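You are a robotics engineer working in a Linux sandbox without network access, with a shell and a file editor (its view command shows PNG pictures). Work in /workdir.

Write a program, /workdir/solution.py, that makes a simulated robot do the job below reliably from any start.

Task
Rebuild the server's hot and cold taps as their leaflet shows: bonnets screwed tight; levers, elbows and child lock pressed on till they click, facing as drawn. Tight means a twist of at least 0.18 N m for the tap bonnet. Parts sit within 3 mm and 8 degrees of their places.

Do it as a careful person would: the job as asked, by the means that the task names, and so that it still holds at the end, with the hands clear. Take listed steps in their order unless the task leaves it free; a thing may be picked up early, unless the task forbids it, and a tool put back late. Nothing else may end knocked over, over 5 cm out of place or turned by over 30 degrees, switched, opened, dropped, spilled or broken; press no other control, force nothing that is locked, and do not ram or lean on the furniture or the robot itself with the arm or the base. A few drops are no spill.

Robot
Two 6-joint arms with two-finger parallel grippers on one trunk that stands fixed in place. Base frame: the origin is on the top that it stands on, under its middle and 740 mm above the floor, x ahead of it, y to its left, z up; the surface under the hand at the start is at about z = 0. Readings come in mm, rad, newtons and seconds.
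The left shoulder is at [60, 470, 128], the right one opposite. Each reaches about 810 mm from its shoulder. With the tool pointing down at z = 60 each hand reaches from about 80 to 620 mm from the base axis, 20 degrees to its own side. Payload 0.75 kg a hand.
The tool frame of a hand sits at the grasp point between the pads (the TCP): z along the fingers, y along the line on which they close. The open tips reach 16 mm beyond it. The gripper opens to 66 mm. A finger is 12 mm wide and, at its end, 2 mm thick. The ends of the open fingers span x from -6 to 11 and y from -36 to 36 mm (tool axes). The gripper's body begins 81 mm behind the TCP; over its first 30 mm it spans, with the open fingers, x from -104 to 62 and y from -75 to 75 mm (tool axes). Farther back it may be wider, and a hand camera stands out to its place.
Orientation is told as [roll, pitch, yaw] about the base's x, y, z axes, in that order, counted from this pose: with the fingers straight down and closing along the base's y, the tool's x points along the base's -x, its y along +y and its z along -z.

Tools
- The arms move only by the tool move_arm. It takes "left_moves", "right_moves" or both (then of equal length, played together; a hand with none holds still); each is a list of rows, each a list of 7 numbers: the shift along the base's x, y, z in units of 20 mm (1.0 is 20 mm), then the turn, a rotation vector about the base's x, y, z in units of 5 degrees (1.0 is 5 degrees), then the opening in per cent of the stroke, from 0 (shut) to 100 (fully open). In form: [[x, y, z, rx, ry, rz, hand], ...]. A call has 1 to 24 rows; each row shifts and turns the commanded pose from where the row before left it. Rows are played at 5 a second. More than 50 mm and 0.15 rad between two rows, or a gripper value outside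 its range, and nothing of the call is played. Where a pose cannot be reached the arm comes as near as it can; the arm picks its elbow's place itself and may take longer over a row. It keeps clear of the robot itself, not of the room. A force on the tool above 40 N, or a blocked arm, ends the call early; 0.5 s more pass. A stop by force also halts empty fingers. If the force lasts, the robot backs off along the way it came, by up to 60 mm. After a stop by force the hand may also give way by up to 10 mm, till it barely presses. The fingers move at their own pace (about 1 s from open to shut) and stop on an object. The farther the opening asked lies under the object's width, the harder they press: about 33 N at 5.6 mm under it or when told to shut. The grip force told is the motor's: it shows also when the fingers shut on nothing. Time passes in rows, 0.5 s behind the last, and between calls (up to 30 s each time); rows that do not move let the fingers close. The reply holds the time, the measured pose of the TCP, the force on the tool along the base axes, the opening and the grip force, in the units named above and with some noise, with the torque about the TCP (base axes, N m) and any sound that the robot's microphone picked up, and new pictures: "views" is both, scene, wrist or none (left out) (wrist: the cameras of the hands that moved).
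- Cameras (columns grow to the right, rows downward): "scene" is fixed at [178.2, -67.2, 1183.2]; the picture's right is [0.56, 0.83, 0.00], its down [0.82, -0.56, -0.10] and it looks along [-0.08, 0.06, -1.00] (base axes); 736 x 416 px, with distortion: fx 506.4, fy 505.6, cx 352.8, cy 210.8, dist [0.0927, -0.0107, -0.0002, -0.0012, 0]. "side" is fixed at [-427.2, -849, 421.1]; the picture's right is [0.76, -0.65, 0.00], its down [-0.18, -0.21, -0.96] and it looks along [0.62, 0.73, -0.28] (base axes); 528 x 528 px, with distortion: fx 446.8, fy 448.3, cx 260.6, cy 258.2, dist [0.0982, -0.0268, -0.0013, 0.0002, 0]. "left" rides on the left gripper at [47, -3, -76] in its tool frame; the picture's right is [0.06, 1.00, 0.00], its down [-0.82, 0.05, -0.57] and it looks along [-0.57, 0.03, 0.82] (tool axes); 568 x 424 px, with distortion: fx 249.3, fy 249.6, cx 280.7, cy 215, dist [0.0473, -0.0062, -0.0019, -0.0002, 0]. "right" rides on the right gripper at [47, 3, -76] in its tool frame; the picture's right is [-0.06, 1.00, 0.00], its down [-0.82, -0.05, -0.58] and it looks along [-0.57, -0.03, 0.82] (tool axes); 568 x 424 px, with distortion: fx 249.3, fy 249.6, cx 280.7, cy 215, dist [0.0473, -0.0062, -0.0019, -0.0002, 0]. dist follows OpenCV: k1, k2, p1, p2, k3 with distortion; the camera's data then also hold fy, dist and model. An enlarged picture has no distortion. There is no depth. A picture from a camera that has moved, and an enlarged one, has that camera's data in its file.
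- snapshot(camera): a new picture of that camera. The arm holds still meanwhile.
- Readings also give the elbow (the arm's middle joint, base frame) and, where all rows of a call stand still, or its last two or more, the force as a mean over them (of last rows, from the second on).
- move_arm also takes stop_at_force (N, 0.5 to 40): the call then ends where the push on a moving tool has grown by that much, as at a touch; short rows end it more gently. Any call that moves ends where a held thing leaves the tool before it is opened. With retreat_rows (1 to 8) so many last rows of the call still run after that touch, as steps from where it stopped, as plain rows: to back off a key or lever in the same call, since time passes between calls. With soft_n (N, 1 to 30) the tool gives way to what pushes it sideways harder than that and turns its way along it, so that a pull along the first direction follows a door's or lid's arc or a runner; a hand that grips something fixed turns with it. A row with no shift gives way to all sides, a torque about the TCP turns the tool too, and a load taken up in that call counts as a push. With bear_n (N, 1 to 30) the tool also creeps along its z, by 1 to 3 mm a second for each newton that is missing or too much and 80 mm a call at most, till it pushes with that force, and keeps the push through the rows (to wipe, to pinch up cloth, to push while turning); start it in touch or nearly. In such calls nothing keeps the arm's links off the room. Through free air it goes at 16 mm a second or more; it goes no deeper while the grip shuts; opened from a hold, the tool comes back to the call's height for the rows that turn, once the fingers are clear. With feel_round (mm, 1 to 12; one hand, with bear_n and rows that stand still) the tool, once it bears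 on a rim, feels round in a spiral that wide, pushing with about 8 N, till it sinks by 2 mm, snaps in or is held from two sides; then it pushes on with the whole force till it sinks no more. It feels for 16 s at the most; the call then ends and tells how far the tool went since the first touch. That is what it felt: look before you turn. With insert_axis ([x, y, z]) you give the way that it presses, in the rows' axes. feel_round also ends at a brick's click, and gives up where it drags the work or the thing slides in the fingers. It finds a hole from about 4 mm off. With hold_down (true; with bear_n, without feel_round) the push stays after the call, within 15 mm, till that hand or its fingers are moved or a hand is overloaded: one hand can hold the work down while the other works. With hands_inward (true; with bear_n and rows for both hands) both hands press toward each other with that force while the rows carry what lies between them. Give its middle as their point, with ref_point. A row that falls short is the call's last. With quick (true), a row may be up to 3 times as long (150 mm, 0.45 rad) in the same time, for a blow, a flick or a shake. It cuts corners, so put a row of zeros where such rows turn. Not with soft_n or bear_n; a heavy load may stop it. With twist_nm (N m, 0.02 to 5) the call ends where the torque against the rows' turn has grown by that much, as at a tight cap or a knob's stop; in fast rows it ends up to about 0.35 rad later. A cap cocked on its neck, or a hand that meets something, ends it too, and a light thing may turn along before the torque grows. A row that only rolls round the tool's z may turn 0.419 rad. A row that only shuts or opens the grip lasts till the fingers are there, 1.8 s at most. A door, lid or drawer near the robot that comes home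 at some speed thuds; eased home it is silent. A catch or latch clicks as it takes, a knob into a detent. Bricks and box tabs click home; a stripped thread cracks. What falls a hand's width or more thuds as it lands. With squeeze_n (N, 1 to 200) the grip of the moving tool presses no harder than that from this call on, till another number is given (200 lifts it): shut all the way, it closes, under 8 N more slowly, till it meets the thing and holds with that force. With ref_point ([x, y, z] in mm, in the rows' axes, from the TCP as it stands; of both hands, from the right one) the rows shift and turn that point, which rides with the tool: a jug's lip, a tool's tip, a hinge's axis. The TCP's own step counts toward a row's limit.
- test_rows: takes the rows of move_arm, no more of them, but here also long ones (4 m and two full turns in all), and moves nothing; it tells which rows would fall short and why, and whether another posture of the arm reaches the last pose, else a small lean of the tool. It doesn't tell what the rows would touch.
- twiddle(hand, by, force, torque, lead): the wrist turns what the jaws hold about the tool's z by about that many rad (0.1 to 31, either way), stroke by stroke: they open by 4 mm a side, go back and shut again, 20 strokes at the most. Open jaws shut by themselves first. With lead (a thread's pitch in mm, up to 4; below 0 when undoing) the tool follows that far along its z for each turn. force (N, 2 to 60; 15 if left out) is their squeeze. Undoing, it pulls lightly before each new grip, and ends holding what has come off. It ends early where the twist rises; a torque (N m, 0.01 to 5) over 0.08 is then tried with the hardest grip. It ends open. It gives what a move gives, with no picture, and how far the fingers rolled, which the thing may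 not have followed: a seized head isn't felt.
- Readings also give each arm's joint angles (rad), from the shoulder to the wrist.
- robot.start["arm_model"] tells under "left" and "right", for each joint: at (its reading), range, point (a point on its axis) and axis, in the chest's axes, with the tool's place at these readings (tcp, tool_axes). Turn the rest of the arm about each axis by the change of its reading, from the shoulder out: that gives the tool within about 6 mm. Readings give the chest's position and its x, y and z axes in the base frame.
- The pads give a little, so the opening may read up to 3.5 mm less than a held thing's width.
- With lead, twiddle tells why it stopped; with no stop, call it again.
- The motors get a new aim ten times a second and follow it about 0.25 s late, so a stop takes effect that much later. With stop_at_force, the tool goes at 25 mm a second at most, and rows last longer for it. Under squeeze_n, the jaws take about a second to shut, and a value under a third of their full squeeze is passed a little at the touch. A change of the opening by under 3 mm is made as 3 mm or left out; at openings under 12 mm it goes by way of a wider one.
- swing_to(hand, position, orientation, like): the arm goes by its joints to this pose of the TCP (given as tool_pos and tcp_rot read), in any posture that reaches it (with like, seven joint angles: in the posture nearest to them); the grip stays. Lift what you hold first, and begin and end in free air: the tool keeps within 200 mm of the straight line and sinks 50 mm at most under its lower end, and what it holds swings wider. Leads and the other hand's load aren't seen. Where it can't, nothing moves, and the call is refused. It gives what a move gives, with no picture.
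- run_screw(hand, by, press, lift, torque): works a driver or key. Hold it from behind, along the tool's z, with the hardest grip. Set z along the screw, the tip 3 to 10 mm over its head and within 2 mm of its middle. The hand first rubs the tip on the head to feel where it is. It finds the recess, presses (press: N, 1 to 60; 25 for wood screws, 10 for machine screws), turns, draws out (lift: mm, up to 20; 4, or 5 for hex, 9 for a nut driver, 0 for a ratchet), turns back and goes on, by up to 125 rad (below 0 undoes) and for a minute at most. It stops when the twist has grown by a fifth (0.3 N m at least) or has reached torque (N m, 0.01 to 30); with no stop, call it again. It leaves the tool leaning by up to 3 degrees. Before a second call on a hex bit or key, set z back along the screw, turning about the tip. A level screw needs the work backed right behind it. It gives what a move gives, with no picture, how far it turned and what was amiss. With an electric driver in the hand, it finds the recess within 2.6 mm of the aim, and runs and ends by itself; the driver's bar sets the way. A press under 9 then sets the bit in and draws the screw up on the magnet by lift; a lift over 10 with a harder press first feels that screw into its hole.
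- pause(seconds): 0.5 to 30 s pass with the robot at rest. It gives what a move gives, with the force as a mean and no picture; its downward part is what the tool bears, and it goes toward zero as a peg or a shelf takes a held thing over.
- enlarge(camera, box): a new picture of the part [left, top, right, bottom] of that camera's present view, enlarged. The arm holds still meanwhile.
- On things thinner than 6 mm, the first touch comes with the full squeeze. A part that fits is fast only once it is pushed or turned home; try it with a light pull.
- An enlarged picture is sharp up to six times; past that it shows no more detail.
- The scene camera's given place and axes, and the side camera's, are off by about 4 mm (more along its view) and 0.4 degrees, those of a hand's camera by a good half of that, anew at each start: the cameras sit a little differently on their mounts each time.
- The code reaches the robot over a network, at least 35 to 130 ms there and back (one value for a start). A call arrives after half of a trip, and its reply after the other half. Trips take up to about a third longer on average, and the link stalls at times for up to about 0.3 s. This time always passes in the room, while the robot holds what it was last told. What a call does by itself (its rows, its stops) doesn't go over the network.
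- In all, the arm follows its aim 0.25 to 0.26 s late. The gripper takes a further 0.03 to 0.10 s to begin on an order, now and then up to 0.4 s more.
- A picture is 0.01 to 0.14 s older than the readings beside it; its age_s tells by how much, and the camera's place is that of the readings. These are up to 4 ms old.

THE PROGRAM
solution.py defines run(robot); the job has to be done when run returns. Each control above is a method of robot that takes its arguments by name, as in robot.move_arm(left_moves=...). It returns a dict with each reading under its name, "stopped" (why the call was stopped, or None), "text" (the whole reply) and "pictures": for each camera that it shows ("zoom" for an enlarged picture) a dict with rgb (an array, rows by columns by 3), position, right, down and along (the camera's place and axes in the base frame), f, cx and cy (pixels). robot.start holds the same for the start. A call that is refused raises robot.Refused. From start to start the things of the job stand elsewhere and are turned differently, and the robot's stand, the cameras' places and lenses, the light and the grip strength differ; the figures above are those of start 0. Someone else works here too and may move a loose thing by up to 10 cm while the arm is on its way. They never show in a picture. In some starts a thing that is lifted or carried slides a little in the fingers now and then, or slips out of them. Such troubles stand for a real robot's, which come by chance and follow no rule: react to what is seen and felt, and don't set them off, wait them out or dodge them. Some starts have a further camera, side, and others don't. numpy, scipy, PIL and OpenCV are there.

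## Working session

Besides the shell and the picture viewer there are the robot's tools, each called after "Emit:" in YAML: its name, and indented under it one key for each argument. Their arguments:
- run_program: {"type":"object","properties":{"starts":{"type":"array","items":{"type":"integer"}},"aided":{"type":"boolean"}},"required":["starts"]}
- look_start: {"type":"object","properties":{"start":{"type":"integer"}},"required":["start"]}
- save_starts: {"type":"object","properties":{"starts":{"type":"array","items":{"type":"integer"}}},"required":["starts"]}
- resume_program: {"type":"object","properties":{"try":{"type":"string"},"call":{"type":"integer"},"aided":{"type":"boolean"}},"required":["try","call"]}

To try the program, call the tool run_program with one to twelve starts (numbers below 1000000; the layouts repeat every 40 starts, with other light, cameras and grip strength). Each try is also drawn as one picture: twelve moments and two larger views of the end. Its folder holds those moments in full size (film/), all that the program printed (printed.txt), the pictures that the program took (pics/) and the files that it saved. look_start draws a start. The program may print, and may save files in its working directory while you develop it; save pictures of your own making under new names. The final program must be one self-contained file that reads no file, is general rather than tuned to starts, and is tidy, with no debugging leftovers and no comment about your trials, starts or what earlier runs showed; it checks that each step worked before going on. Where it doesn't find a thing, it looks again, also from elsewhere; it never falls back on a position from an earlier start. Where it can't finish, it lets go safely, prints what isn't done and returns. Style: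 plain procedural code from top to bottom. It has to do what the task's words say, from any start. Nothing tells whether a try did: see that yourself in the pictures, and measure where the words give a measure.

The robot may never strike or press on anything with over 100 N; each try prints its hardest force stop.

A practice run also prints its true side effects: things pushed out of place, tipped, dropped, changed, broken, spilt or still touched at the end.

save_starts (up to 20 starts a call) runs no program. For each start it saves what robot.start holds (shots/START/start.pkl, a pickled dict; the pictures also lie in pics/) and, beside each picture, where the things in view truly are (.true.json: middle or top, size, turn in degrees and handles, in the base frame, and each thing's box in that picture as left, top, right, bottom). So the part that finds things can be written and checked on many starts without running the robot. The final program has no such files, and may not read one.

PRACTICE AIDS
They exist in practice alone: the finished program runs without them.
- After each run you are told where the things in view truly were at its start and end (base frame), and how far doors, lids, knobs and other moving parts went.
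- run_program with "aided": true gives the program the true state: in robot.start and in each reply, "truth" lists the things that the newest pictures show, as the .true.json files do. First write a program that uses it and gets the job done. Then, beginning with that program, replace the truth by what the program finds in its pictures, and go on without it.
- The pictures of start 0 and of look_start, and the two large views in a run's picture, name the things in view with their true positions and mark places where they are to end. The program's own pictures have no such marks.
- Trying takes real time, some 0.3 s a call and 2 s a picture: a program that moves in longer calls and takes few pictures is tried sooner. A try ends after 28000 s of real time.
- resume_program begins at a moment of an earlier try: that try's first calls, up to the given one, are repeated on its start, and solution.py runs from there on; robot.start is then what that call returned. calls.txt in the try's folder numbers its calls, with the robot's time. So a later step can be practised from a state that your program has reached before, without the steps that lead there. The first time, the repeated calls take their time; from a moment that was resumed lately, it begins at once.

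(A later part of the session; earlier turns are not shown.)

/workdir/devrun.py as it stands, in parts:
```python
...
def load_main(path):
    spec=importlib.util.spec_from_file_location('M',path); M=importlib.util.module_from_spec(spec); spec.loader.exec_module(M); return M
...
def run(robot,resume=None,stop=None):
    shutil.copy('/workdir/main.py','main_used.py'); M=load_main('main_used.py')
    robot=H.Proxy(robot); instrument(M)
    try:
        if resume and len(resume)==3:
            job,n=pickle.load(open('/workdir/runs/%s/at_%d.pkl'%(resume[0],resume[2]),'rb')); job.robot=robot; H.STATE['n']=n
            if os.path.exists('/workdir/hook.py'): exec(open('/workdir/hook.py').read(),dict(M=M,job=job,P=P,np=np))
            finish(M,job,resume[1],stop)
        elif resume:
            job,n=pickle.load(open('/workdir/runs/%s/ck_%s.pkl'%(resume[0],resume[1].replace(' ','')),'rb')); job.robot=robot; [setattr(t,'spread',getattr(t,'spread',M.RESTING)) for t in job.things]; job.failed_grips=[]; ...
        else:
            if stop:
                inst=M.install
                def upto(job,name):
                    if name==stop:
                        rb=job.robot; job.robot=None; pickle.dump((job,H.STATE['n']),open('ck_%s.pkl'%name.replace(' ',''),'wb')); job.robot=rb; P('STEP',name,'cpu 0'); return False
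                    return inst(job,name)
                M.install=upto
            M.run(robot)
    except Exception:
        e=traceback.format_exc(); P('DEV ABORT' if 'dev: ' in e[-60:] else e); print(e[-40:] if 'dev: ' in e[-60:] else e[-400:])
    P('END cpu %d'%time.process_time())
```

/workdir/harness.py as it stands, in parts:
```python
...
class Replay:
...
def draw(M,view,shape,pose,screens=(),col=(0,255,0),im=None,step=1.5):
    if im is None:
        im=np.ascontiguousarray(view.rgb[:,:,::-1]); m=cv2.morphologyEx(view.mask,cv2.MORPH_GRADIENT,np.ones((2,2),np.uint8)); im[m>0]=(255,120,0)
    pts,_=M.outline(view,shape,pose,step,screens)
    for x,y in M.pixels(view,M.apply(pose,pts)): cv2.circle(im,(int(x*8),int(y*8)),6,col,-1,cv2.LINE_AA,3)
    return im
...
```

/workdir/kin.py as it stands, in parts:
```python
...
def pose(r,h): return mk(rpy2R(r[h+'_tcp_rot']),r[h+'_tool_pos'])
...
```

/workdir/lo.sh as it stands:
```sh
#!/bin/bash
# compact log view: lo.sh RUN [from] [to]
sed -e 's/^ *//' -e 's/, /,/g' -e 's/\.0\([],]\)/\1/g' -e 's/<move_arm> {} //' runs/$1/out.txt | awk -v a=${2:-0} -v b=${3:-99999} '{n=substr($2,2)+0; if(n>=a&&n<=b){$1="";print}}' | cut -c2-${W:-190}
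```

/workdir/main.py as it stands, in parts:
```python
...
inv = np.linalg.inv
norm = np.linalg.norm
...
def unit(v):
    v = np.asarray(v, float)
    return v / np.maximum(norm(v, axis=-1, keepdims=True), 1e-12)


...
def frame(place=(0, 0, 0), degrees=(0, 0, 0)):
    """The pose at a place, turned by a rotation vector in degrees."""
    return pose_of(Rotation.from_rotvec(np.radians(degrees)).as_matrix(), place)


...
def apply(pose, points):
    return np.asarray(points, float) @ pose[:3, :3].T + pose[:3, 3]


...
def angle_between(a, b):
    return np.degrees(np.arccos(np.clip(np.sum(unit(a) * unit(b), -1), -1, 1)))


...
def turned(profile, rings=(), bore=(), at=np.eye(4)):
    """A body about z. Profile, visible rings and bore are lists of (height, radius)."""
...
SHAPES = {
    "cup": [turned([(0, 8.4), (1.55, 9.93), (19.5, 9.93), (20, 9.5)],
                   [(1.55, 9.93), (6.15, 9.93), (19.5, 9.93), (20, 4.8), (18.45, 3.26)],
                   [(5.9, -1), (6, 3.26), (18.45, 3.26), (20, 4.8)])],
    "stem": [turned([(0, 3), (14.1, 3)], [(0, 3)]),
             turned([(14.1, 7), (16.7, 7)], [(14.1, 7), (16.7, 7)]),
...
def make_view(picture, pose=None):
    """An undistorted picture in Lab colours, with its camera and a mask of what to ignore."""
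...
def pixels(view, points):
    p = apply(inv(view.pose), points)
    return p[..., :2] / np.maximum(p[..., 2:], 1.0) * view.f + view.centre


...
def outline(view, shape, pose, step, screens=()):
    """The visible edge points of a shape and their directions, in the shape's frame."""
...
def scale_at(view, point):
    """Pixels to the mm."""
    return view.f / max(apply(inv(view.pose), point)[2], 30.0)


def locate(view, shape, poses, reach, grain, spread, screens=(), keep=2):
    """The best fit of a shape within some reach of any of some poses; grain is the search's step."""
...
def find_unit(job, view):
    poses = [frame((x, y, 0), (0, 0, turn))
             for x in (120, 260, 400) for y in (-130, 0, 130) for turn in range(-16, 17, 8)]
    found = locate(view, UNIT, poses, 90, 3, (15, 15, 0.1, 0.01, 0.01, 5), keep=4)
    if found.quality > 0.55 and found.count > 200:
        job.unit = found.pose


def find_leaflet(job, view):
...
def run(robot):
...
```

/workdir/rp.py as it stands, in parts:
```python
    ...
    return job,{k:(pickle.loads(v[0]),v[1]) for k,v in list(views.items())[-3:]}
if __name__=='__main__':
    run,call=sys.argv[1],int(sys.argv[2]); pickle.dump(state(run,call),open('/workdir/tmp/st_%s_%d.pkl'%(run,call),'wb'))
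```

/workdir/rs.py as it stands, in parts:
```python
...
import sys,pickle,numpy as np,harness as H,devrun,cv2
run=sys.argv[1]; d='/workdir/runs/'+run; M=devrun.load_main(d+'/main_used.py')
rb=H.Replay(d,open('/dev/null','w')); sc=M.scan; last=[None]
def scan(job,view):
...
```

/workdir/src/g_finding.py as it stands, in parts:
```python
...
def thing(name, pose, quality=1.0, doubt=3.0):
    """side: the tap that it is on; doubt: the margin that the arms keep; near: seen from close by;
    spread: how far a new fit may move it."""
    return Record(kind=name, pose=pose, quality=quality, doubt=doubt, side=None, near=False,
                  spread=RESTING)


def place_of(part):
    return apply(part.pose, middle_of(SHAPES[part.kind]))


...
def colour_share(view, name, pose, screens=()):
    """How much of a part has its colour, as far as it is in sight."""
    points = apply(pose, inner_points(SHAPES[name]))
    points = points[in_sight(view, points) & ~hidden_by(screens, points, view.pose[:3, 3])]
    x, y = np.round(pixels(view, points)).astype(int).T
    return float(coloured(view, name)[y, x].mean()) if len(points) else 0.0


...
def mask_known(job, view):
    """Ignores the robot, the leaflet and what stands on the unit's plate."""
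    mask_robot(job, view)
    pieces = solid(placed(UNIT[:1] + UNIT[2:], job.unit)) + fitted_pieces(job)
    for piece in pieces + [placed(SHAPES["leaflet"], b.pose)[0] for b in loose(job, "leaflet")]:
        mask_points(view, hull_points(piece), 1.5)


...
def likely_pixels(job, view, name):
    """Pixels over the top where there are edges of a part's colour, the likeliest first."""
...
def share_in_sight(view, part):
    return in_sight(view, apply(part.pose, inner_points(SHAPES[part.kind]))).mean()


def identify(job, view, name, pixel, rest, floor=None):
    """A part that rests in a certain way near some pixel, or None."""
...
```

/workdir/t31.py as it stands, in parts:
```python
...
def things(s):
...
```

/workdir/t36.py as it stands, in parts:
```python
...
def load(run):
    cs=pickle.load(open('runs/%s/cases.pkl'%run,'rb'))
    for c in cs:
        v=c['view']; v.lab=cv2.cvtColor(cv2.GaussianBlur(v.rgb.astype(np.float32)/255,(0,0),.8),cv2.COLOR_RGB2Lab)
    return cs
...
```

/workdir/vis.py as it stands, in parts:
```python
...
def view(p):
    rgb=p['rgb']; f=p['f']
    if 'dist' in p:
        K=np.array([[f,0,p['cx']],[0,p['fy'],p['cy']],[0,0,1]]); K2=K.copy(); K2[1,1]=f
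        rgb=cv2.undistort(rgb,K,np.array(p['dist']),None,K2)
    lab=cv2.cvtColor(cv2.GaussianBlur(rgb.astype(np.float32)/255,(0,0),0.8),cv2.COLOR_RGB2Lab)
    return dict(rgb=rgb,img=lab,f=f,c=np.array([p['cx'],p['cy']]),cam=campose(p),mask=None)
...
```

```bash
cd /workdir && cat > t70.py <<'E'
import pickle,numpy as np,cv2,harness as H,main as M
ims=[]
for f,pl in (('043_start1039_188',(247,-121,7)),('043_start1026_263',(265,-71,7)),('043_start1011_140',(264,-116,7))):
    job,views=pickle.load(open('tmp/st_%s.pkl'%f,'rb')); v,hand=views[max(views)]
    M.mask_known(job,v)
    px=M.likely_pixels(job,v,'spring'); u=M.pixels(v,np.array(pl,float)); print(f,'expected',u.round(),'peaks',[p.tolist() for p in px])
    im=H.draw(M,v,M.UNIT,job.unit,step=50)
    for p in px: cv2.circle(im,tuple(int(x) for x in p),5,(0,0,255),1)
    cv2.circle(im,tuple(int(x) for x in u),3,(0,255,255),1)
    loc=M.locate
    def l2(*a,**k):
        r=loc(*a,**k); print('   q%.2f'%r.quality,r.pose[:3,3].round(1),'col%.2f'%M.colour_share(v,'spring',r.pose),'sight%.2f'%M.share_in_sight(v,M.thing('spring',r.pose))); H.draw(M,v,M.SHAPES['spring'],r.pose,im=im); return r
    M.locate=l2
    for rest in (M.UPRIGHT,M.LYING): print(rest,M.identify(job,v,'spring',u,rest))
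    M.locate=loc
    ims.append(im)
cv2.imwrite('tmp/a.png',np.hstack([cv2.resize(i,(568,424)) for i in ims]))
E
python t70.py | cut -c1-220
```

```text
043_start1039_188 expected [249. 226.] peaks [[258, 228], [248, 400], [294, 370], [0, 348]]
   q0.57 [ 244.6 -119.3   -0.8] col0.88 sight1.00
(0, 0, 0) namespace(kind='spring', pose=array([[   1.  ,   -0.  ,    0.  ,  244.65],
       [   0.  ,    1.  ,   -0.01, -119.34],
       [  -0.  ,    0.01,    1.  ,   -0.81],
       [   0.  ,    0.  ,    0.  ,    1.  ]]), quality=0.5659937981037516, doubt=3.0, side=None, near=False, spread=(4, 4, 0.8, 0.6, 0.6, 4))
(0, 90, 0) None
043_start1026_263 expected [285. 222.] peaks [[268, 244], [136, 78], [138, 152], [16, 178], [74, 82]]
   q0.47 [261.  -73.6  -0.7] col0.54 sight1.00
(0, 0, 0) None
(0, 90, 0) None
043_start1011_140 expected [238. 217.] peaks [[242, 222], [0, 164], [136, 324], [182, 388], [0, 322]]
   q0.60 [ 263.1 -115.1   -0.9] col0.83 sight1.00
(0, 0, 0) namespace(kind='spring', pose=array([[   1.  ,   -0.  ,    0.  ,  263.1 ],
       [  -0.  ,    1.  ,    0.  , -115.05],
       [  -0.  ,   -0.  ,    1.  ,   -0.88],
       [   0.  ,    0.  ,    0.  ,    1.  ]]), quality=0.598643449461839, doubt=3.0, side=None, near=False, spread=(4, 4, 0.8, 0.6, 0.6, 4))
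(0, 90, 0) None
```

View /workdir/tmp/a.png

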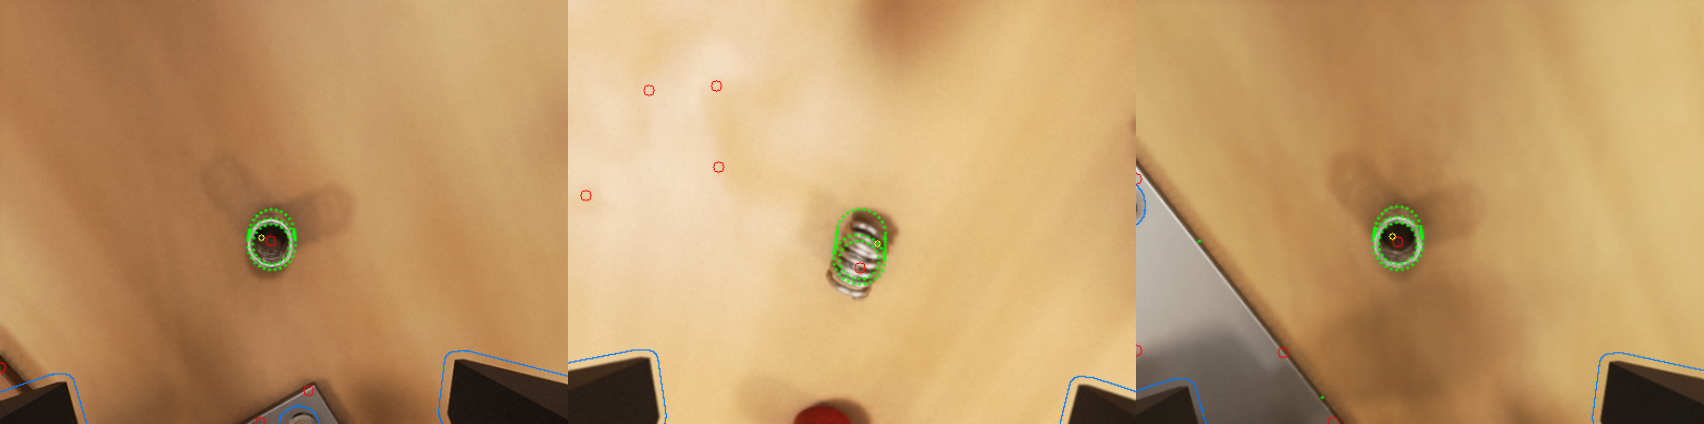

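```bash
cd /workdir && cat > t71.py <<'E'
import pickle,numpy as np,cv2,harness as H,main as M
ims=[]
for f,pl in (('043_start1039_188',(244.6,-119.3,-.8)),('043_start1011_140',(263.1,-115.1,-.9))):
    job,views=pickle.load(open('tmp/st_%s.pkl'%f,'rb')); v,hand=views[max(views)]
    u=M.pixels(v,np.array(pl,float)+[0,0,8]).astype(int); print(v.pose[:3,3].round(),v.f,v.size,M.scale_at(v,np.array(pl)))
    K=6; crop=lambda im:cv2.resize(im[u[1]-42:u[1]+42,u[0]-42:u[0]+42],None,fx=K,fy=K,interpolation=cv2.INTER_CUBIC)
    im=crop(np.ascontiguousarray(v.rgb[:,:,::-1])); ims.append(im.copy())
    for dz in (0,):
        pose=M.frame(pl); pts,_=M.outline(v,M.SHAPES['spring'],pose,1.0)
        for p,z in zip((M.pixels(v,M.apply(pose,pts))-u+42.5)*K,pts[:,2]): cv2.circle(im,tuple(int(x) for x in p),2,(0,255,0) if z>14 else (0,0,255),-1)
    ims.append(im)
    for dz in (-6,-3,0,3,6):
        r=M.locate(v,M.SHAPES['spring'],[M.frame(np.array(pl)+[0,0,dz+.8])],10,0.8,(4,4,.7,1,1,7)); r2=M.locate(v,M.SHAPES['spring'],[M.frame(np.array(pl)+[0,0,dz+.8])],10,0.8,(4,4,.7,5,5,7))
        print(dz,round(r.quality,2),r.pose[:3,3].round(1),'tiltfree',round(r2.quality,2),r2.pose[:3,3].round(1),M.angle_between(r2.pose[:3,2],[0,0,1]).round(1))
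cv2.imwrite('tmp/a.png',np.hstack(ims))
E
python t71.py | cut -c1-220; W=170 ./lo.sh 043_start1039 256 290;  W=170 ./lo.sh 043_start1011 210 240
```

```text
[ 225. -150.  183.] 560.0 (542, 402) 3.2626377169477223
-6 0.66 [ 245.3 -118.6   -6.1] tiltfree 0.62 [ 246.6 -116.8   -5.9] 5.7
-3 0.61 [ 245.  -119.    -3.1] tiltfree 0.79 [ 246.6 -117.1   -3. ] 9.4
0 0.55 [ 244.5 -119.4   -0.1] tiltfree 0.73 [ 246.3 -117.5    0.1] 9.2
3 0.49 [ 244.7 -120.1    3. ] tiltfree 0.61 [ 246.  -117.9    3. ] 4.9
6 0.45 [ 244.4 -120.5    5.9] tiltfree 0.61 [ 245.8 -118.3    6.1] 7.4
[ 243. -144.  183.] 560.0 (526, 390) 3.282490656617058
-6 0.47 [ 264.6 -113.2   -6.1] tiltfree 0.51 [ 265.2 -112.3   -6.1] 4.4
-3 0.51 [ 263.9 -114.    -3. ] tiltfree 0.61 [ 264.7 -112.6   -2.9] 6.3
0 0.49 [ 263.5 -114.5   -0.2] tiltfree 0.65 [ 264.5 -113.    -0. ] 6.9
3 0.48 [ 262.7 -115.5    2.8] tiltfree 0.7 [ 264.2 -113.3    2.9] 9.4
6 0.49 [ 263.9 -114.     5.9] tiltfree 0.58 [ 263.9 -113.9    5.9] 4.0
#256 SEARCHED ['spring'] missing [] ['spring[245,-120,7] q0.70n']
#256 == spring[245,-120,7] q0.70n side -1 right cost 0.4 0.2 sort [0,0,0] q [1.1,0.3,1.8,-0,1,0]
#258 look True q0.66 col0.81 d [-0.4,1,-0.2] pic40
#260 look True q0.66 col0.96 d [0.1,-0.1,-0.6] pic41
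#262 grip w12.6 f5.9 miss [0.2,0.6]
#265 held q0.63 w12.6 d [0.2,0.2,-0.2] [0,0,0] pic42
#267 held q0.77 w12.6 d [0.5,-0.2,-0.8] [0,2,0] pic43
#269 held q0.78 w12.6 d [0,0,-0.2] [0,0,0] pic44
#276 lowered True us q0.80 [-0.5,0.8,-0.1] from [0,-0.6,-1.3] to [0.3,0.2,-0.6] dF [10,18,9] w12.6 lean 2
#280 INSPECT spring -1 True q0.79 col0.96 [1.6,0.9,-0.8] tilt2 turn0 us q0.79 [-0.5,0.5,0.3] pic45 TRUE [294,-7] z[73,89] yaw-83 tilt0
#280 STEP ring cpu 119
#282 closer ring[368,-242,20] q0.77 -> ['ring[289,310,20] q0.80','ring[366,-243,21] q0.91n'] pic46
#282 == ring[366,-243,21] q0.91n side -1 right cost 3.3 0.9 sort [0,0,0] q [0.7,0.3,1.9,-0,1,0.2]
#284 look True q0.74 col1.00 d [-0.4,0.2,0] pic47
#286 look True q0.68 col1.00 d [-0.1,-0.4,-0.5] pic48
#210 SEARCHED ['spring'] missing [] ['spring[263,-115,7] q0.70n']
#210 == spring[263,-115,7] q0.70n side 1 right cost 0.5 0.3 sort [0,-8,0] q [1,0.3,1.9,0,0.8,0]
#212 look True q0.74 col0.69 d [-0.1,0.9,-0.3] pic40
#214 look True q0.64 col0.77 d [-0.2,-0.5,-0.2] pic41
#217 grip w12.5 f7.4 miss [0.2,0.5]
#220 held q0.66 w12.5 d [0.3,0.3,0.3] [-1,-2,0] pic42
#222 held q0.73 w12.5 d [0.4,-0.1,-0.1] [0,2,0] pic43
#224 held q0.71 w12.5 d [0.1,0,-0.4] [0,0,0] pic44
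#229 lowered True us q0.79 [-0.6,-0.2,-0.2] from [-0.1,-0.5,-0.8] to [-0.3,0.5,-1] dF [3,7,7] w12.5 lean 7
#233 INSPECT spring 1 True q0.75 col0.77 [0.1,-0,-0.4] tilt2 turn0 us q0.80 [-0.8,-0.1,-0.1] pic45 TRUE [342,-12] z[73,89] yaw36 tilt0
#233 STEP ring cpu 84
#235 closer ring[423,-393,20] q0.77 -> ['ring[419,207,20] q0.98n','ring[425,-393,20] q0.98n'] pic46
#235 == ring[425,-393,20] q0.98n side -1 right cost 3.6 1.1 sort [0,0,0] q [0.2,0.2,1.9,-0,0.9,-0]
#237 look True q0.81 col0.94 d [0,0.1,-0.2] pic47
#239 look True q0.80 col0.93 d [-0.4,0.4,-0.3] pic48
```

View /workdir/tmp/a.png

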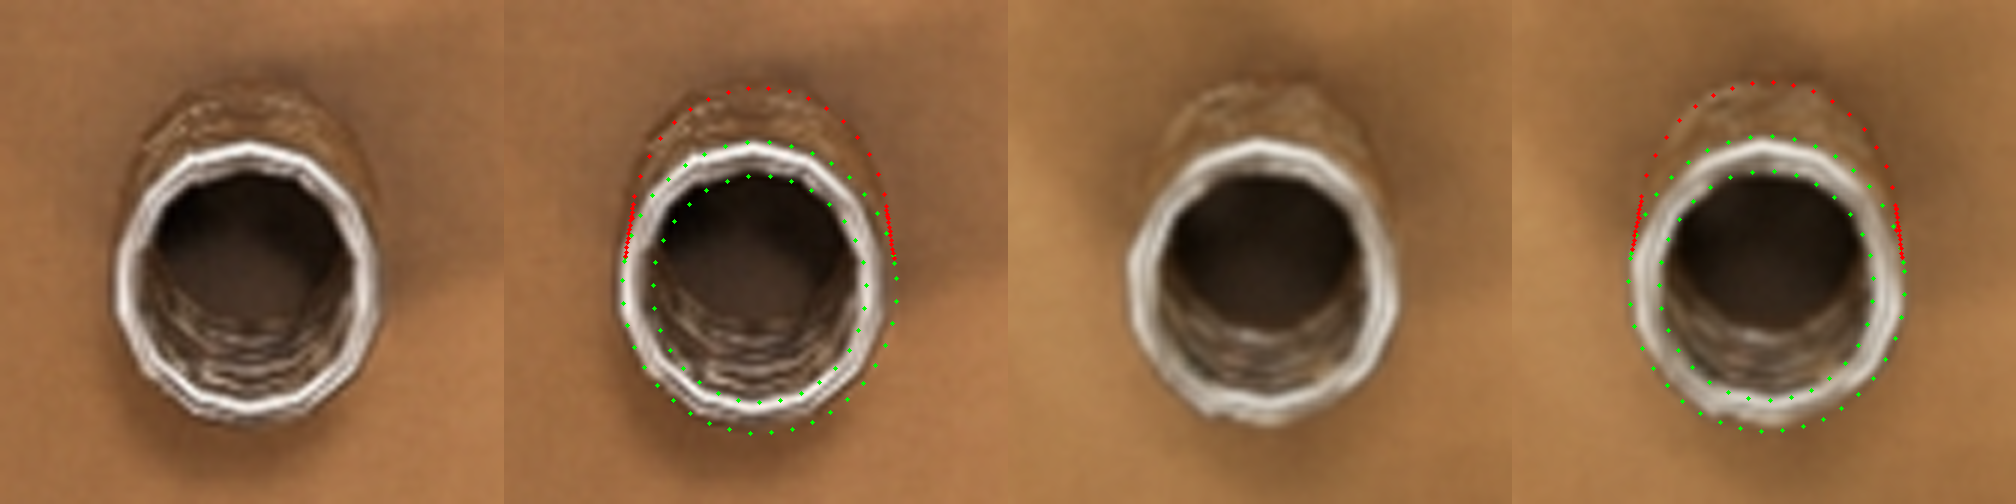

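```bash
cd /workdir && cat > mkclose.py <<'E'
"""dev: replay runs (own main) and store the close views with truth"""
import sys,pickle,glob,numpy as np,harness as H,devrun,cv2,os
def go(run):
    d='/workdir/runs/'+run; M=devrun.load_main(d+'/main_used.py'); rb=H.Replay(d,open('/dev/null','w')); H.STATE['n']=0; out=[]
    class Stop(BaseException): pass
    lc,sc,inst,lap,hv=M.look_closer,M.scan,M.install,M.look_at_part,M.hand_view; cur={}
    def pack(job,v,**k):
        r,s=job.robot,job.scene; job.robot=job.scene=None; L=[a.lens for a in job.arms]
        for a in job.arms: a.lens=None
        out.append(dict(run=run,n=H.STATE['n'],job=pickle.dumps(job),png=cv2.imencode('.png',v.rgb)[1],mask=cv2.imencode('.png',v.mask)[1],f=v.f,centre=v.centre,cam=v.pose,truth=H.STATE['truth'],**k))
        job.robot,job.scene=r,s
        for a,l in zip(job.arms,L): a.lens=l
    def look(job,part,*a):
        cur['p']=part; lc(job,part,*a); cur.pop('p')
    def h(job,arm,*a):
        v=hv(job,arm,*a)
        if 'p' in cur: pack(job,v,part=pickle.dumps(cur['p']),what='closer')
        elif 'l' in cur: pack(job,v,part=pickle.dumps(cur['l']),what='look')
        return v
    def la(job,arm,part,*a):
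        cur['l']=part; r=lap(job,arm,part,*a); cur.pop('l'); return r
    def install(job,name):
        if name=='ring': raise Stop
        return inst(job,name)
    M.look_closer,M.hand_view,M.install,M.look_at_part=look,h,install,la
    try: M.run(rb)
    except (Stop,H.Diverged) as e: print(run,repr(e),len(out),flush=True)
    pickle.dump(out,open('/workdir/tmp/close_%s.pkl'%run,'wb'))
def load(M):
    for f in sorted(glob.glob('/workdir/tmp/close_*.pkl')):
        for e in pickle.load(open(f,'rb')):
            v=M.make_view(dict(rgb=cv2.imdecode(e['png'],1),f=e['f'],cx=e['centre'][0],cy=e['centre'][1]),e['cam']); v.mask=cv2.imdecode(e['mask'],0)
            yield e,pickle.loads(e['job']),v,pickle.loads(e['part'])
if __name__=='__main__':
    for r in sys.argv[1:]: go(r)
E
R=($(cd runs; ls -d 043_* 042_*)); (timeout 1700 python mkclose.py ${R[@]:0:10} > tmp/mk1.txt 2>&1 &) ; timeout 1700 python mkclose.py ${R[@]:10:10} > tmp/mk2.txt 2>&1; cat tmp/mk?.txt
```

```text
Still running in the background as job /tmp/bash_jobs.1000/99e9aa69e615 (pid 10512).
```

```bash
cd /workdir && ls shots/0 shots/0/pics; python - <<'E'
import json,glob
f=glob.glob('/workdir/shots/0/pics/*scene*true*')[0]; d=json.load(open(f)); print(type(d), list(d)[:5] if isinstance(d,dict) else len(d))
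for t in (d if isinstance(d,list) else d.get('things',[])):
    if 'leaflet' in t['name'] or 'elbow' in t['name']: print(t)
E
grep -c "settle failed" runs/04[23]*/out.txt | tr '\n' ' '; grep -h "settle failed" runs/04[23]*/out.txt | cut -c1-150 | head -30
```

```text
shots/0:
pics
start.pkl

shots/0/pics:
000_left.json
000_left.png
000_left.true.json
000_right.json
000_right.png
000_right.true.json
000_scene.json
000_scene.png
000_scene.true.json
000_side.json
000_side.png
000_side.true.json
<class 'dict'> ['time_s', 'things']
{'name': 'inlet elbow', 'centre': [350.0, 362.0, 8.0], 'size': [18.0, 38.0, 28.0], 'yaw': -113.0, 'tilt': 90, 'foot_top_z': [-3.0, 19.0], 'box': [540, 212, 558, 226]}
{'name': 'inlet elbow', 'centre': [22.0, -90.0, 8.0], 'size': [18.0, 38.0, 28.0], 'yaw': 131.0, 'tilt': 90, 'foot_top_z': [-3.0, 19.0], 'box': [298, 201, 312, 220]}
runs/042_start1004/out.txt:0 runs/042_start1005/out.txt:2 runs/042_start1008/out.txt:0 runs/042_start1010/out.txt:1 runs/042_start1014/out.txt:0 runs/042_start1016/out.txt:1 runs/042_start1017/out.txt:0 runs/042_start1022/out.txt:0 runs/043_start1009/out.txt:1 runs/043_start1011/out.txt:0 runs/043_start1013/out.txt:1 runs/043_start1015/out.txt:0 runs/043_start1016/out.txt:0 runs/043_start1017/out.txt:0 runs/043_start1018/out.txt:0 runs/043_start1019/out.txt:0 runs/043_start1020/out.txt:0 runs/043_start1022/out.txt:0 runs/043_start1026/out.txt:2 runs/043_start1039/out.txt:0  426.4 #286   settle failed [2.5, 0.8]
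1125.8 #741   settle failed [1.7, 6.9]
1376.6 #764   settle failed [2.4, 0.2]
1045.3 #602   settle failed [7.7, 1.4]
1157.5 #698   settle failed [3.5, 4.7] [1.3, 0.6, 0.9, 0.0, 1.6, 1.6] [1.3, 3.9, -2.9]
1105.6 #664   settle failed [0.9, 3.9] [1.0, 0.7, 0.8, 0.0, 1.6, -0.0] [0.7, 1.6, -0.2]
1554.6 #912   settle failed [1.6, 4.6] [-1.0, 1.0, 0.8, 0.1, 0.9, -0.2] [12.9, -19.1, -1.2]
1569.5 #925   settle failed [2.4, 4.4] [-0.9, 1.0, 0.7, -0.3, 1.0, 0.5] [3.3, -5.1, 2.3]
```

```bash
cd /workdir && cat > t72.py <<'E'
import pickle,glob,json,numpy as np,cv2,main as M
tiles=[]
for n in range(40):
    st=pickle.load(open('shots/%d/start.pkl'%n,'rb')); T=[t for f in glob.glob('shots/%d/pics/*.true.json'%n) for t in json.load(open(f))['things']]
    v=M.make_view(st['pictures']['scene']); job=M.Record(unit=None,things=[]); M.find_unit(job,v); M.find_leaflet(job,v)
    tile=np.zeros((190,300,3),np.uint8)
    if job.things:
        P=job.things[0].pose@M.SHAPES['leaflet'][0].at
        y,z=np.meshgrid(np.linspace(210,-210,300),np.linspace(60,-152,150))
        u=M.pixels(v,M.apply(P,np.stack([0*y,y,z],-1))).astype(np.float32); tile[:150]=cv2.remap(v.rgb,u,None,cv2.INTER_CUBIC)
    if job.unit is not None:
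        y,x=np.meshgrid(np.linspace(100,-100,200),np.linspace(80,40,40))
        u=M.pixels(v,M.apply(job.unit,np.stack([x,y,0*y+64],-1))).astype(np.float32); tile[150:,50:250]=cv2.remap(v.rgb,u,None,cv2.INTER_CUBIC)
    cv2.putText(tile,str(n),(2,182),0,.6,(255,255,255),1); tiles.append(tile[...,::-1])
cv2.imwrite('tmp/a.png',np.vstack([np.hstack(tiles[i:i+6]+[tiles[0]*0]*(6-len(tiles[i:i+6]))) for i in range(0,40,6)]))
E
timeout 500 python t72.py; cat tmp/mk?.txt
```

```text
042_start1004 Stop() 19
042_start1005 Stop() 22
042_start1008 Stop() 16
042_start1010 Stop() 19
042_start1014 Stop() 17
042_start1016 Stop() 25
042_start1017 Diverged('end') 1
042_start1022 Diverged('end') 9
043_start1009 Stop() 19
043_start1013 Stop() 20
043_start1015 Stop() 17
043_start1016 Stop() 16
043_start1017 Stop() 13
043_start1018 Stop() 19
043_start1019 Stop() 17
043_start1020 Stop() 18
043_start1022 Stop() 30
```

View /workdir/tmp/a.png

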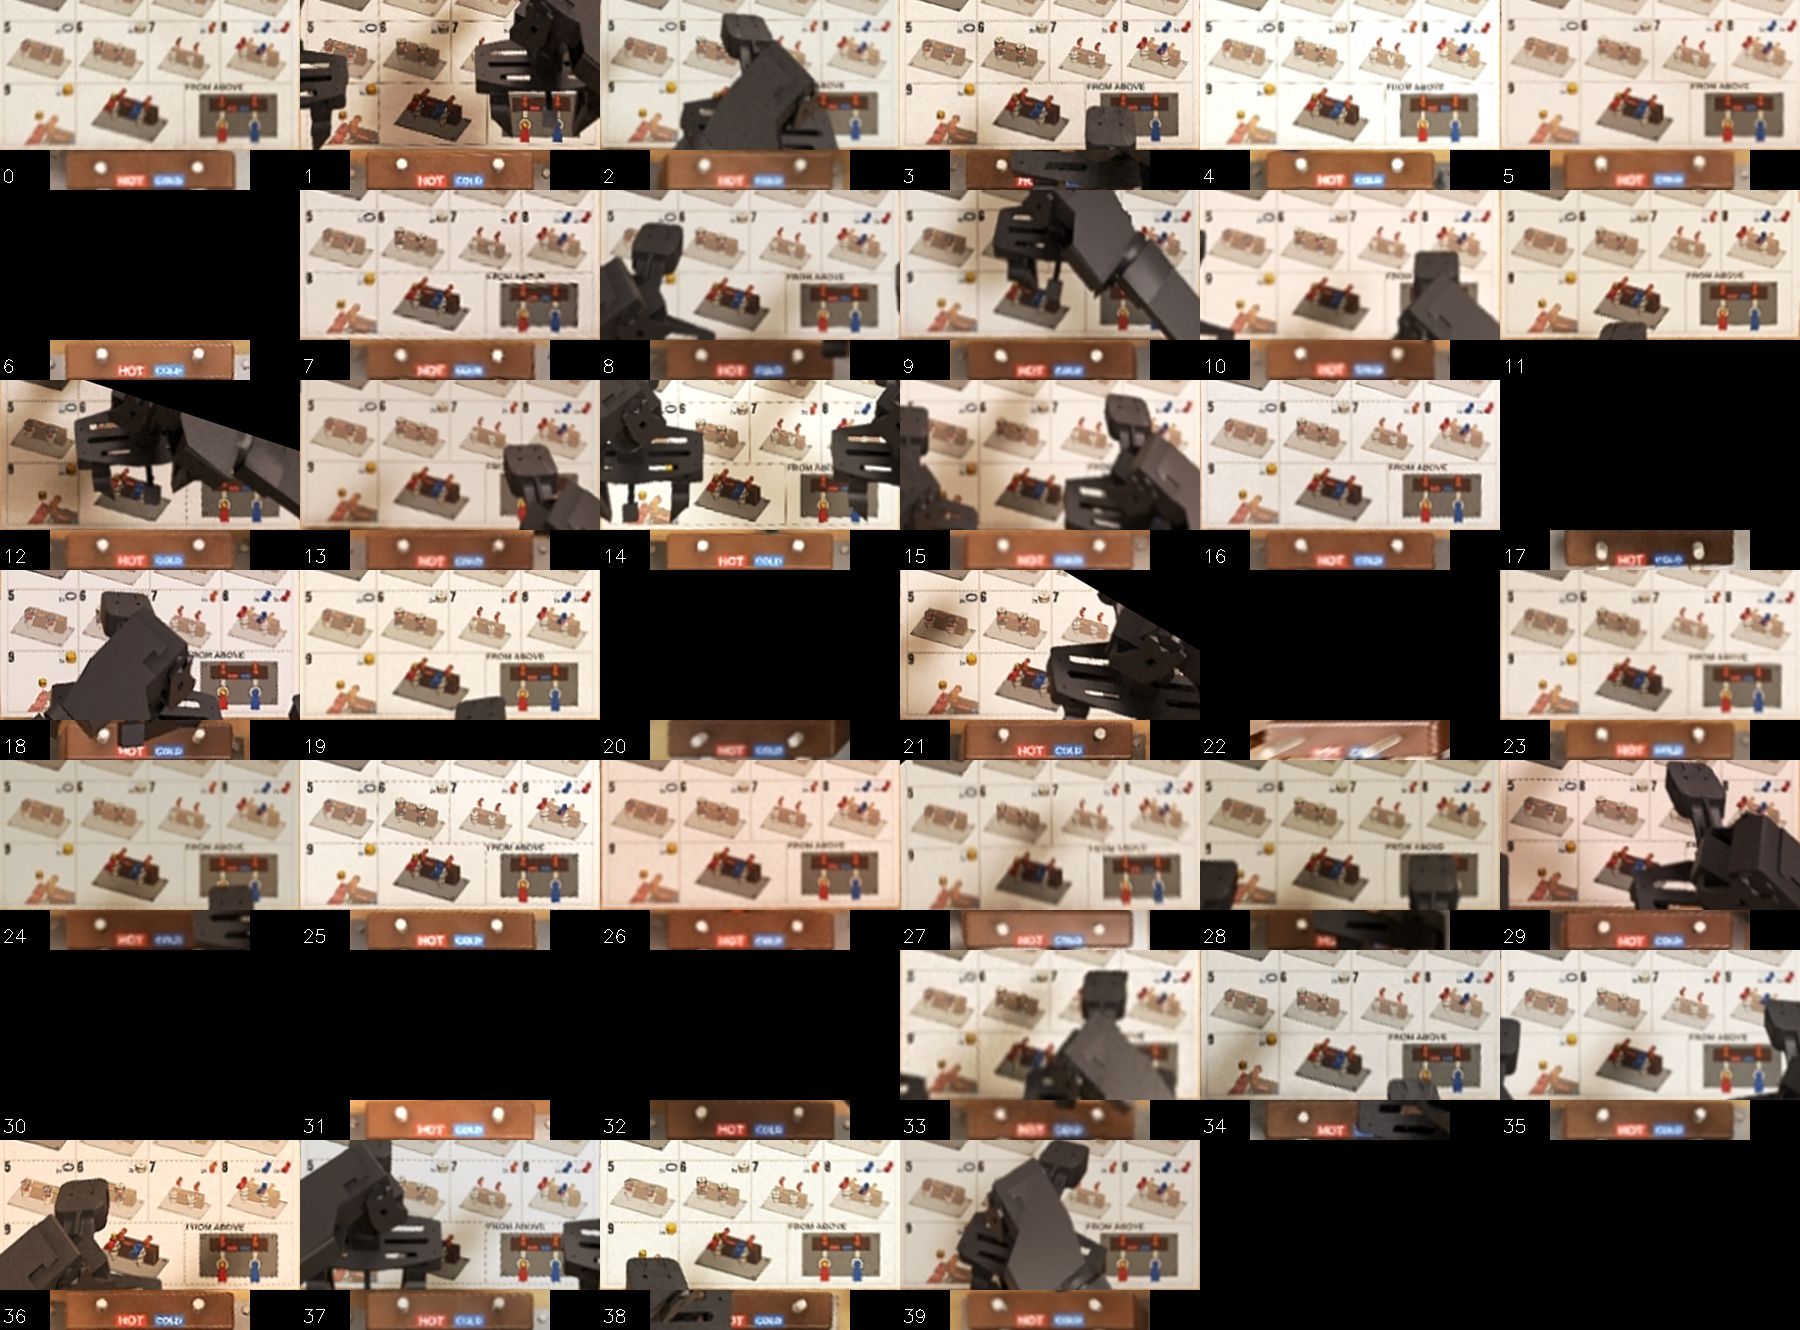

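```bash
cd /workdir && cat > t73.py <<'E'
import pickle,numpy as np,cv2,harness as H,main as M,mkclose,sys
D=[(e,job,v,p) for e,job,v,p in mkclose.load(M) if p.kind=='spring']
def tr(e,p):
    T=[t for t in e['truth'] or [] if 'spring' in t['name']]; T.sort(key=lambda t:np.linalg.norm(np.array(t['centre'])-M.place_of(p)))
    return T[0] if T and np.linalg.norm(np.array(T[0]['centre'])-M.place_of(p))<15 else None
D=[(e,job,v,p,tr(e,p)) for e,job,v,p in D]
print(len(D),[ (w,sum(e['what']==w and t is not None for e,_,_,_,t in D)) for w in('closer','look')])
ol=M.outline
def ol2(view,shape,pose,step,screens=()):
    P,Dd=ol(view,shape,pose,step,screens); eye=M.apply(M.inv(pose),view.pose[:3,3]); s=M.norm(np.cross(Dd,M.unit(P-eye)),axis=1)
    k=np.diff(np.floor(np.cumsum(np.minimum(1.5*s,1))),prepend=0)>0
    return P[k],Dd[k]
def shape(ro,rt,ri,zt): return [M.turned([(0.7,ro),(zt,rt)],[(0.7,ro),(zt,rt),(zt,ri)],[(0,ri)])]
for name,o,sh in [('now',ol,M.SHAPES['spring']),('thin',ol2,M.SHAPES['spring']),('6.3',ol,shape(6.3,6.3,5.05,15)),('thin6.3',ol2,shape(6.3,6.3,5.05,15)),('thin6.3 4.9',ol2,shape(6.3,6.3,4.9,15)),('thin6.15',ol2,shape(6.15,6.15,4.9,15)),('thin6.4 5.2',ol2,shape(6.4,6.4,5.2,15))]:
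    M.outline=o; Q={}
    for e,job,v,p,t in D:
        if t is None or p.pose[2,3]>30: continue
        if e['what']=='closer' and t['tilt']>20: continue
        pose=p.pose if e['what']=='look' else M.frame((*M.place_of(p)[:2],t['foot_top_z'][0]))
        r=M.locate(v,sh,[pose],10,0.8,M.RESTING); Q.setdefault((e['what'],t['tilt']>20),[]).append(r.quality)
    print(name,{k:(len(q),np.percentile(q,[0,10,50,90]).round(2).tolist()) for k,q in Q.items()},flush=True)
E
timeout 550 python t73.py
```

```text
135 [('closer', 33), ('look', 86)]
now {('closer', False): (28, [0.53, 0.56, 0.64, 0.73]), ('look', False): (74, [0.51, 0.57, 0.64, 0.72]), ('look', True): (12, [0.44, 0.46, 0.53, 0.65])}
thin {('closer', False): (28, [0.54, 0.6, 0.68, 0.75]), ('look', False): (74, [0.51, 0.58, 0.66, 0.72]), ('look', True): (12, [0.45, 0.46, 0.53, 0.65])}
6.3 {('closer', False): (28, [0.63, 0.68, 0.75, 0.79]), ('look', False): (74, [0.57, 0.63, 0.7, 0.77]), ('look', True): (12, [0.44, 0.47, 0.55, 0.62])}
thin6.3 {('closer', False): (28, [0.67, 0.72, 0.76, 0.82]), ('look', False): (74, [0.56, 0.64, 0.71, 0.8]), ('look', True): (12, [0.46, 0.47, 0.55, 0.61])}
thin6.3 4.9 {('closer', False): (28, [0.63, 0.69, 0.75, 0.8]), ('look', False): (74, [0.58, 0.6, 0.68, 0.76]), ('look', True): (12, [0.44, 0.46, 0.52, 0.63])}
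thin6.15 {('closer', False): (28, [0.65, 0.72, 0.77, 0.81]), ('look', False): (74, [0.54, 0.61, 0.67, 0.74]), ('look', True): (12, [0.44, 0.46, 0.52, 0.61])}
thin6.4 5.2 {('closer', False): (28, [0.53, 0.6, 0.67, 0.74]), ('look', False): (74, [0.55, 0.63, 0.7, 0.77]), ('look', True): (12, [0.32, 0.45, 0.54, 0.65])}
```

```bash
cd /workdir && python - <<'E'
s=open('t73.py').read()
a=s.index('def shape'); b=s.index('    M.outline=o')
s=s[:a]+'''def shape(ro,rt,ri,zt,z0=.7): return [M.turned([(z0,ro),(zt,rt)],[(z0,ro),(zt,rt),(zt,ri)],[(0,ri)])]
for name,o,sh in [(a,ol,shape(*a)) for a in [(6.3,6.3,5.05,15),(6.2,6.2,5.05,15),(6.3,6.3,5.15,15),(6.3,6.3,5.05,15.5),(6.3,6.3,5.05,15.5,1.2),(6.3,6.3,5.05,15,.2),(6.4,6.2,5.05,15),(6.2,6.3,5.05,15)]]:
'''+s[b:]
open('t73.py','w').write(s)
E
timeout 550 python t73.py
```

```text
135 [('closer', 33), ('look', 86)]
(6.3, 6.3, 5.05, 15) {('closer', False): (28, [0.63, 0.68, 0.75, 0.79]), ('look', False): (74, [0.57, 0.63, 0.7, 0.77]), ('look', True): (12, [0.44, 0.47, 0.55, 0.62])}
(6.2, 6.2, 5.05, 15) {('closer', False): (28, [0.61, 0.73, 0.78, 0.81]), ('look', False): (74, [0.53, 0.61, 0.7, 0.77]), ('look', True): (12, [0.44, 0.45, 0.53, 0.61])}
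(6.3, 6.3, 5.15, 15) {('closer', False): (28, [0.53, 0.66, 0.73, 0.78]), ('look', False): (74, [0.57, 0.64, 0.71, 0.78]), ('look', True): (12, [0.44, 0.46, 0.55, 0.64])}
(6.3, 6.3, 5.05, 15.5) {('closer', False): (28, [0.6, 0.67, 0.74, 0.79]), ('look', False): (74, [0.54, 0.63, 0.71, 0.77]), ('look', True): (12, [0.45, 0.47, 0.51, 0.58])}
(6.3, 6.3, 5.05, 15.5, 1.2) {('closer', False): (28, [0.63, 0.68, 0.73, 0.78]), ('look', False): (74, [0.56, 0.64, 0.71, 0.77]), ('look', True): (12, [0.45, 0.46, 0.55, 0.62])}
(6.3, 6.3, 5.05, 15, 0.2) {('closer', False): (28, [0.54, 0.65, 0.74, 0.79]), ('look', False): (74, [0.49, 0.62, 0.7, 0.77]), ('look', True): (12, [0.45, 0.46, 0.5, 0.6])}
(6.4, 6.2, 5.05, 15) {('closer', False): (28, [0.68, 0.73, 0.79, 0.82]), ('look', False): (74, [0.5, 0.63, 0.7, 0.78]), ('look', True): (12, [0.45, 0.46, 0.53, 0.62])}
(6.2, 6.3, 5.05, 15) {('closer', False): (28, [0.53, 0.66, 0.75, 0.79]), ('look', False): (74, [0.52, 0.63, 0.69, 0.76]), ('look', True): (12, [0.45, 0.47, 0.52, 0.61])}
```

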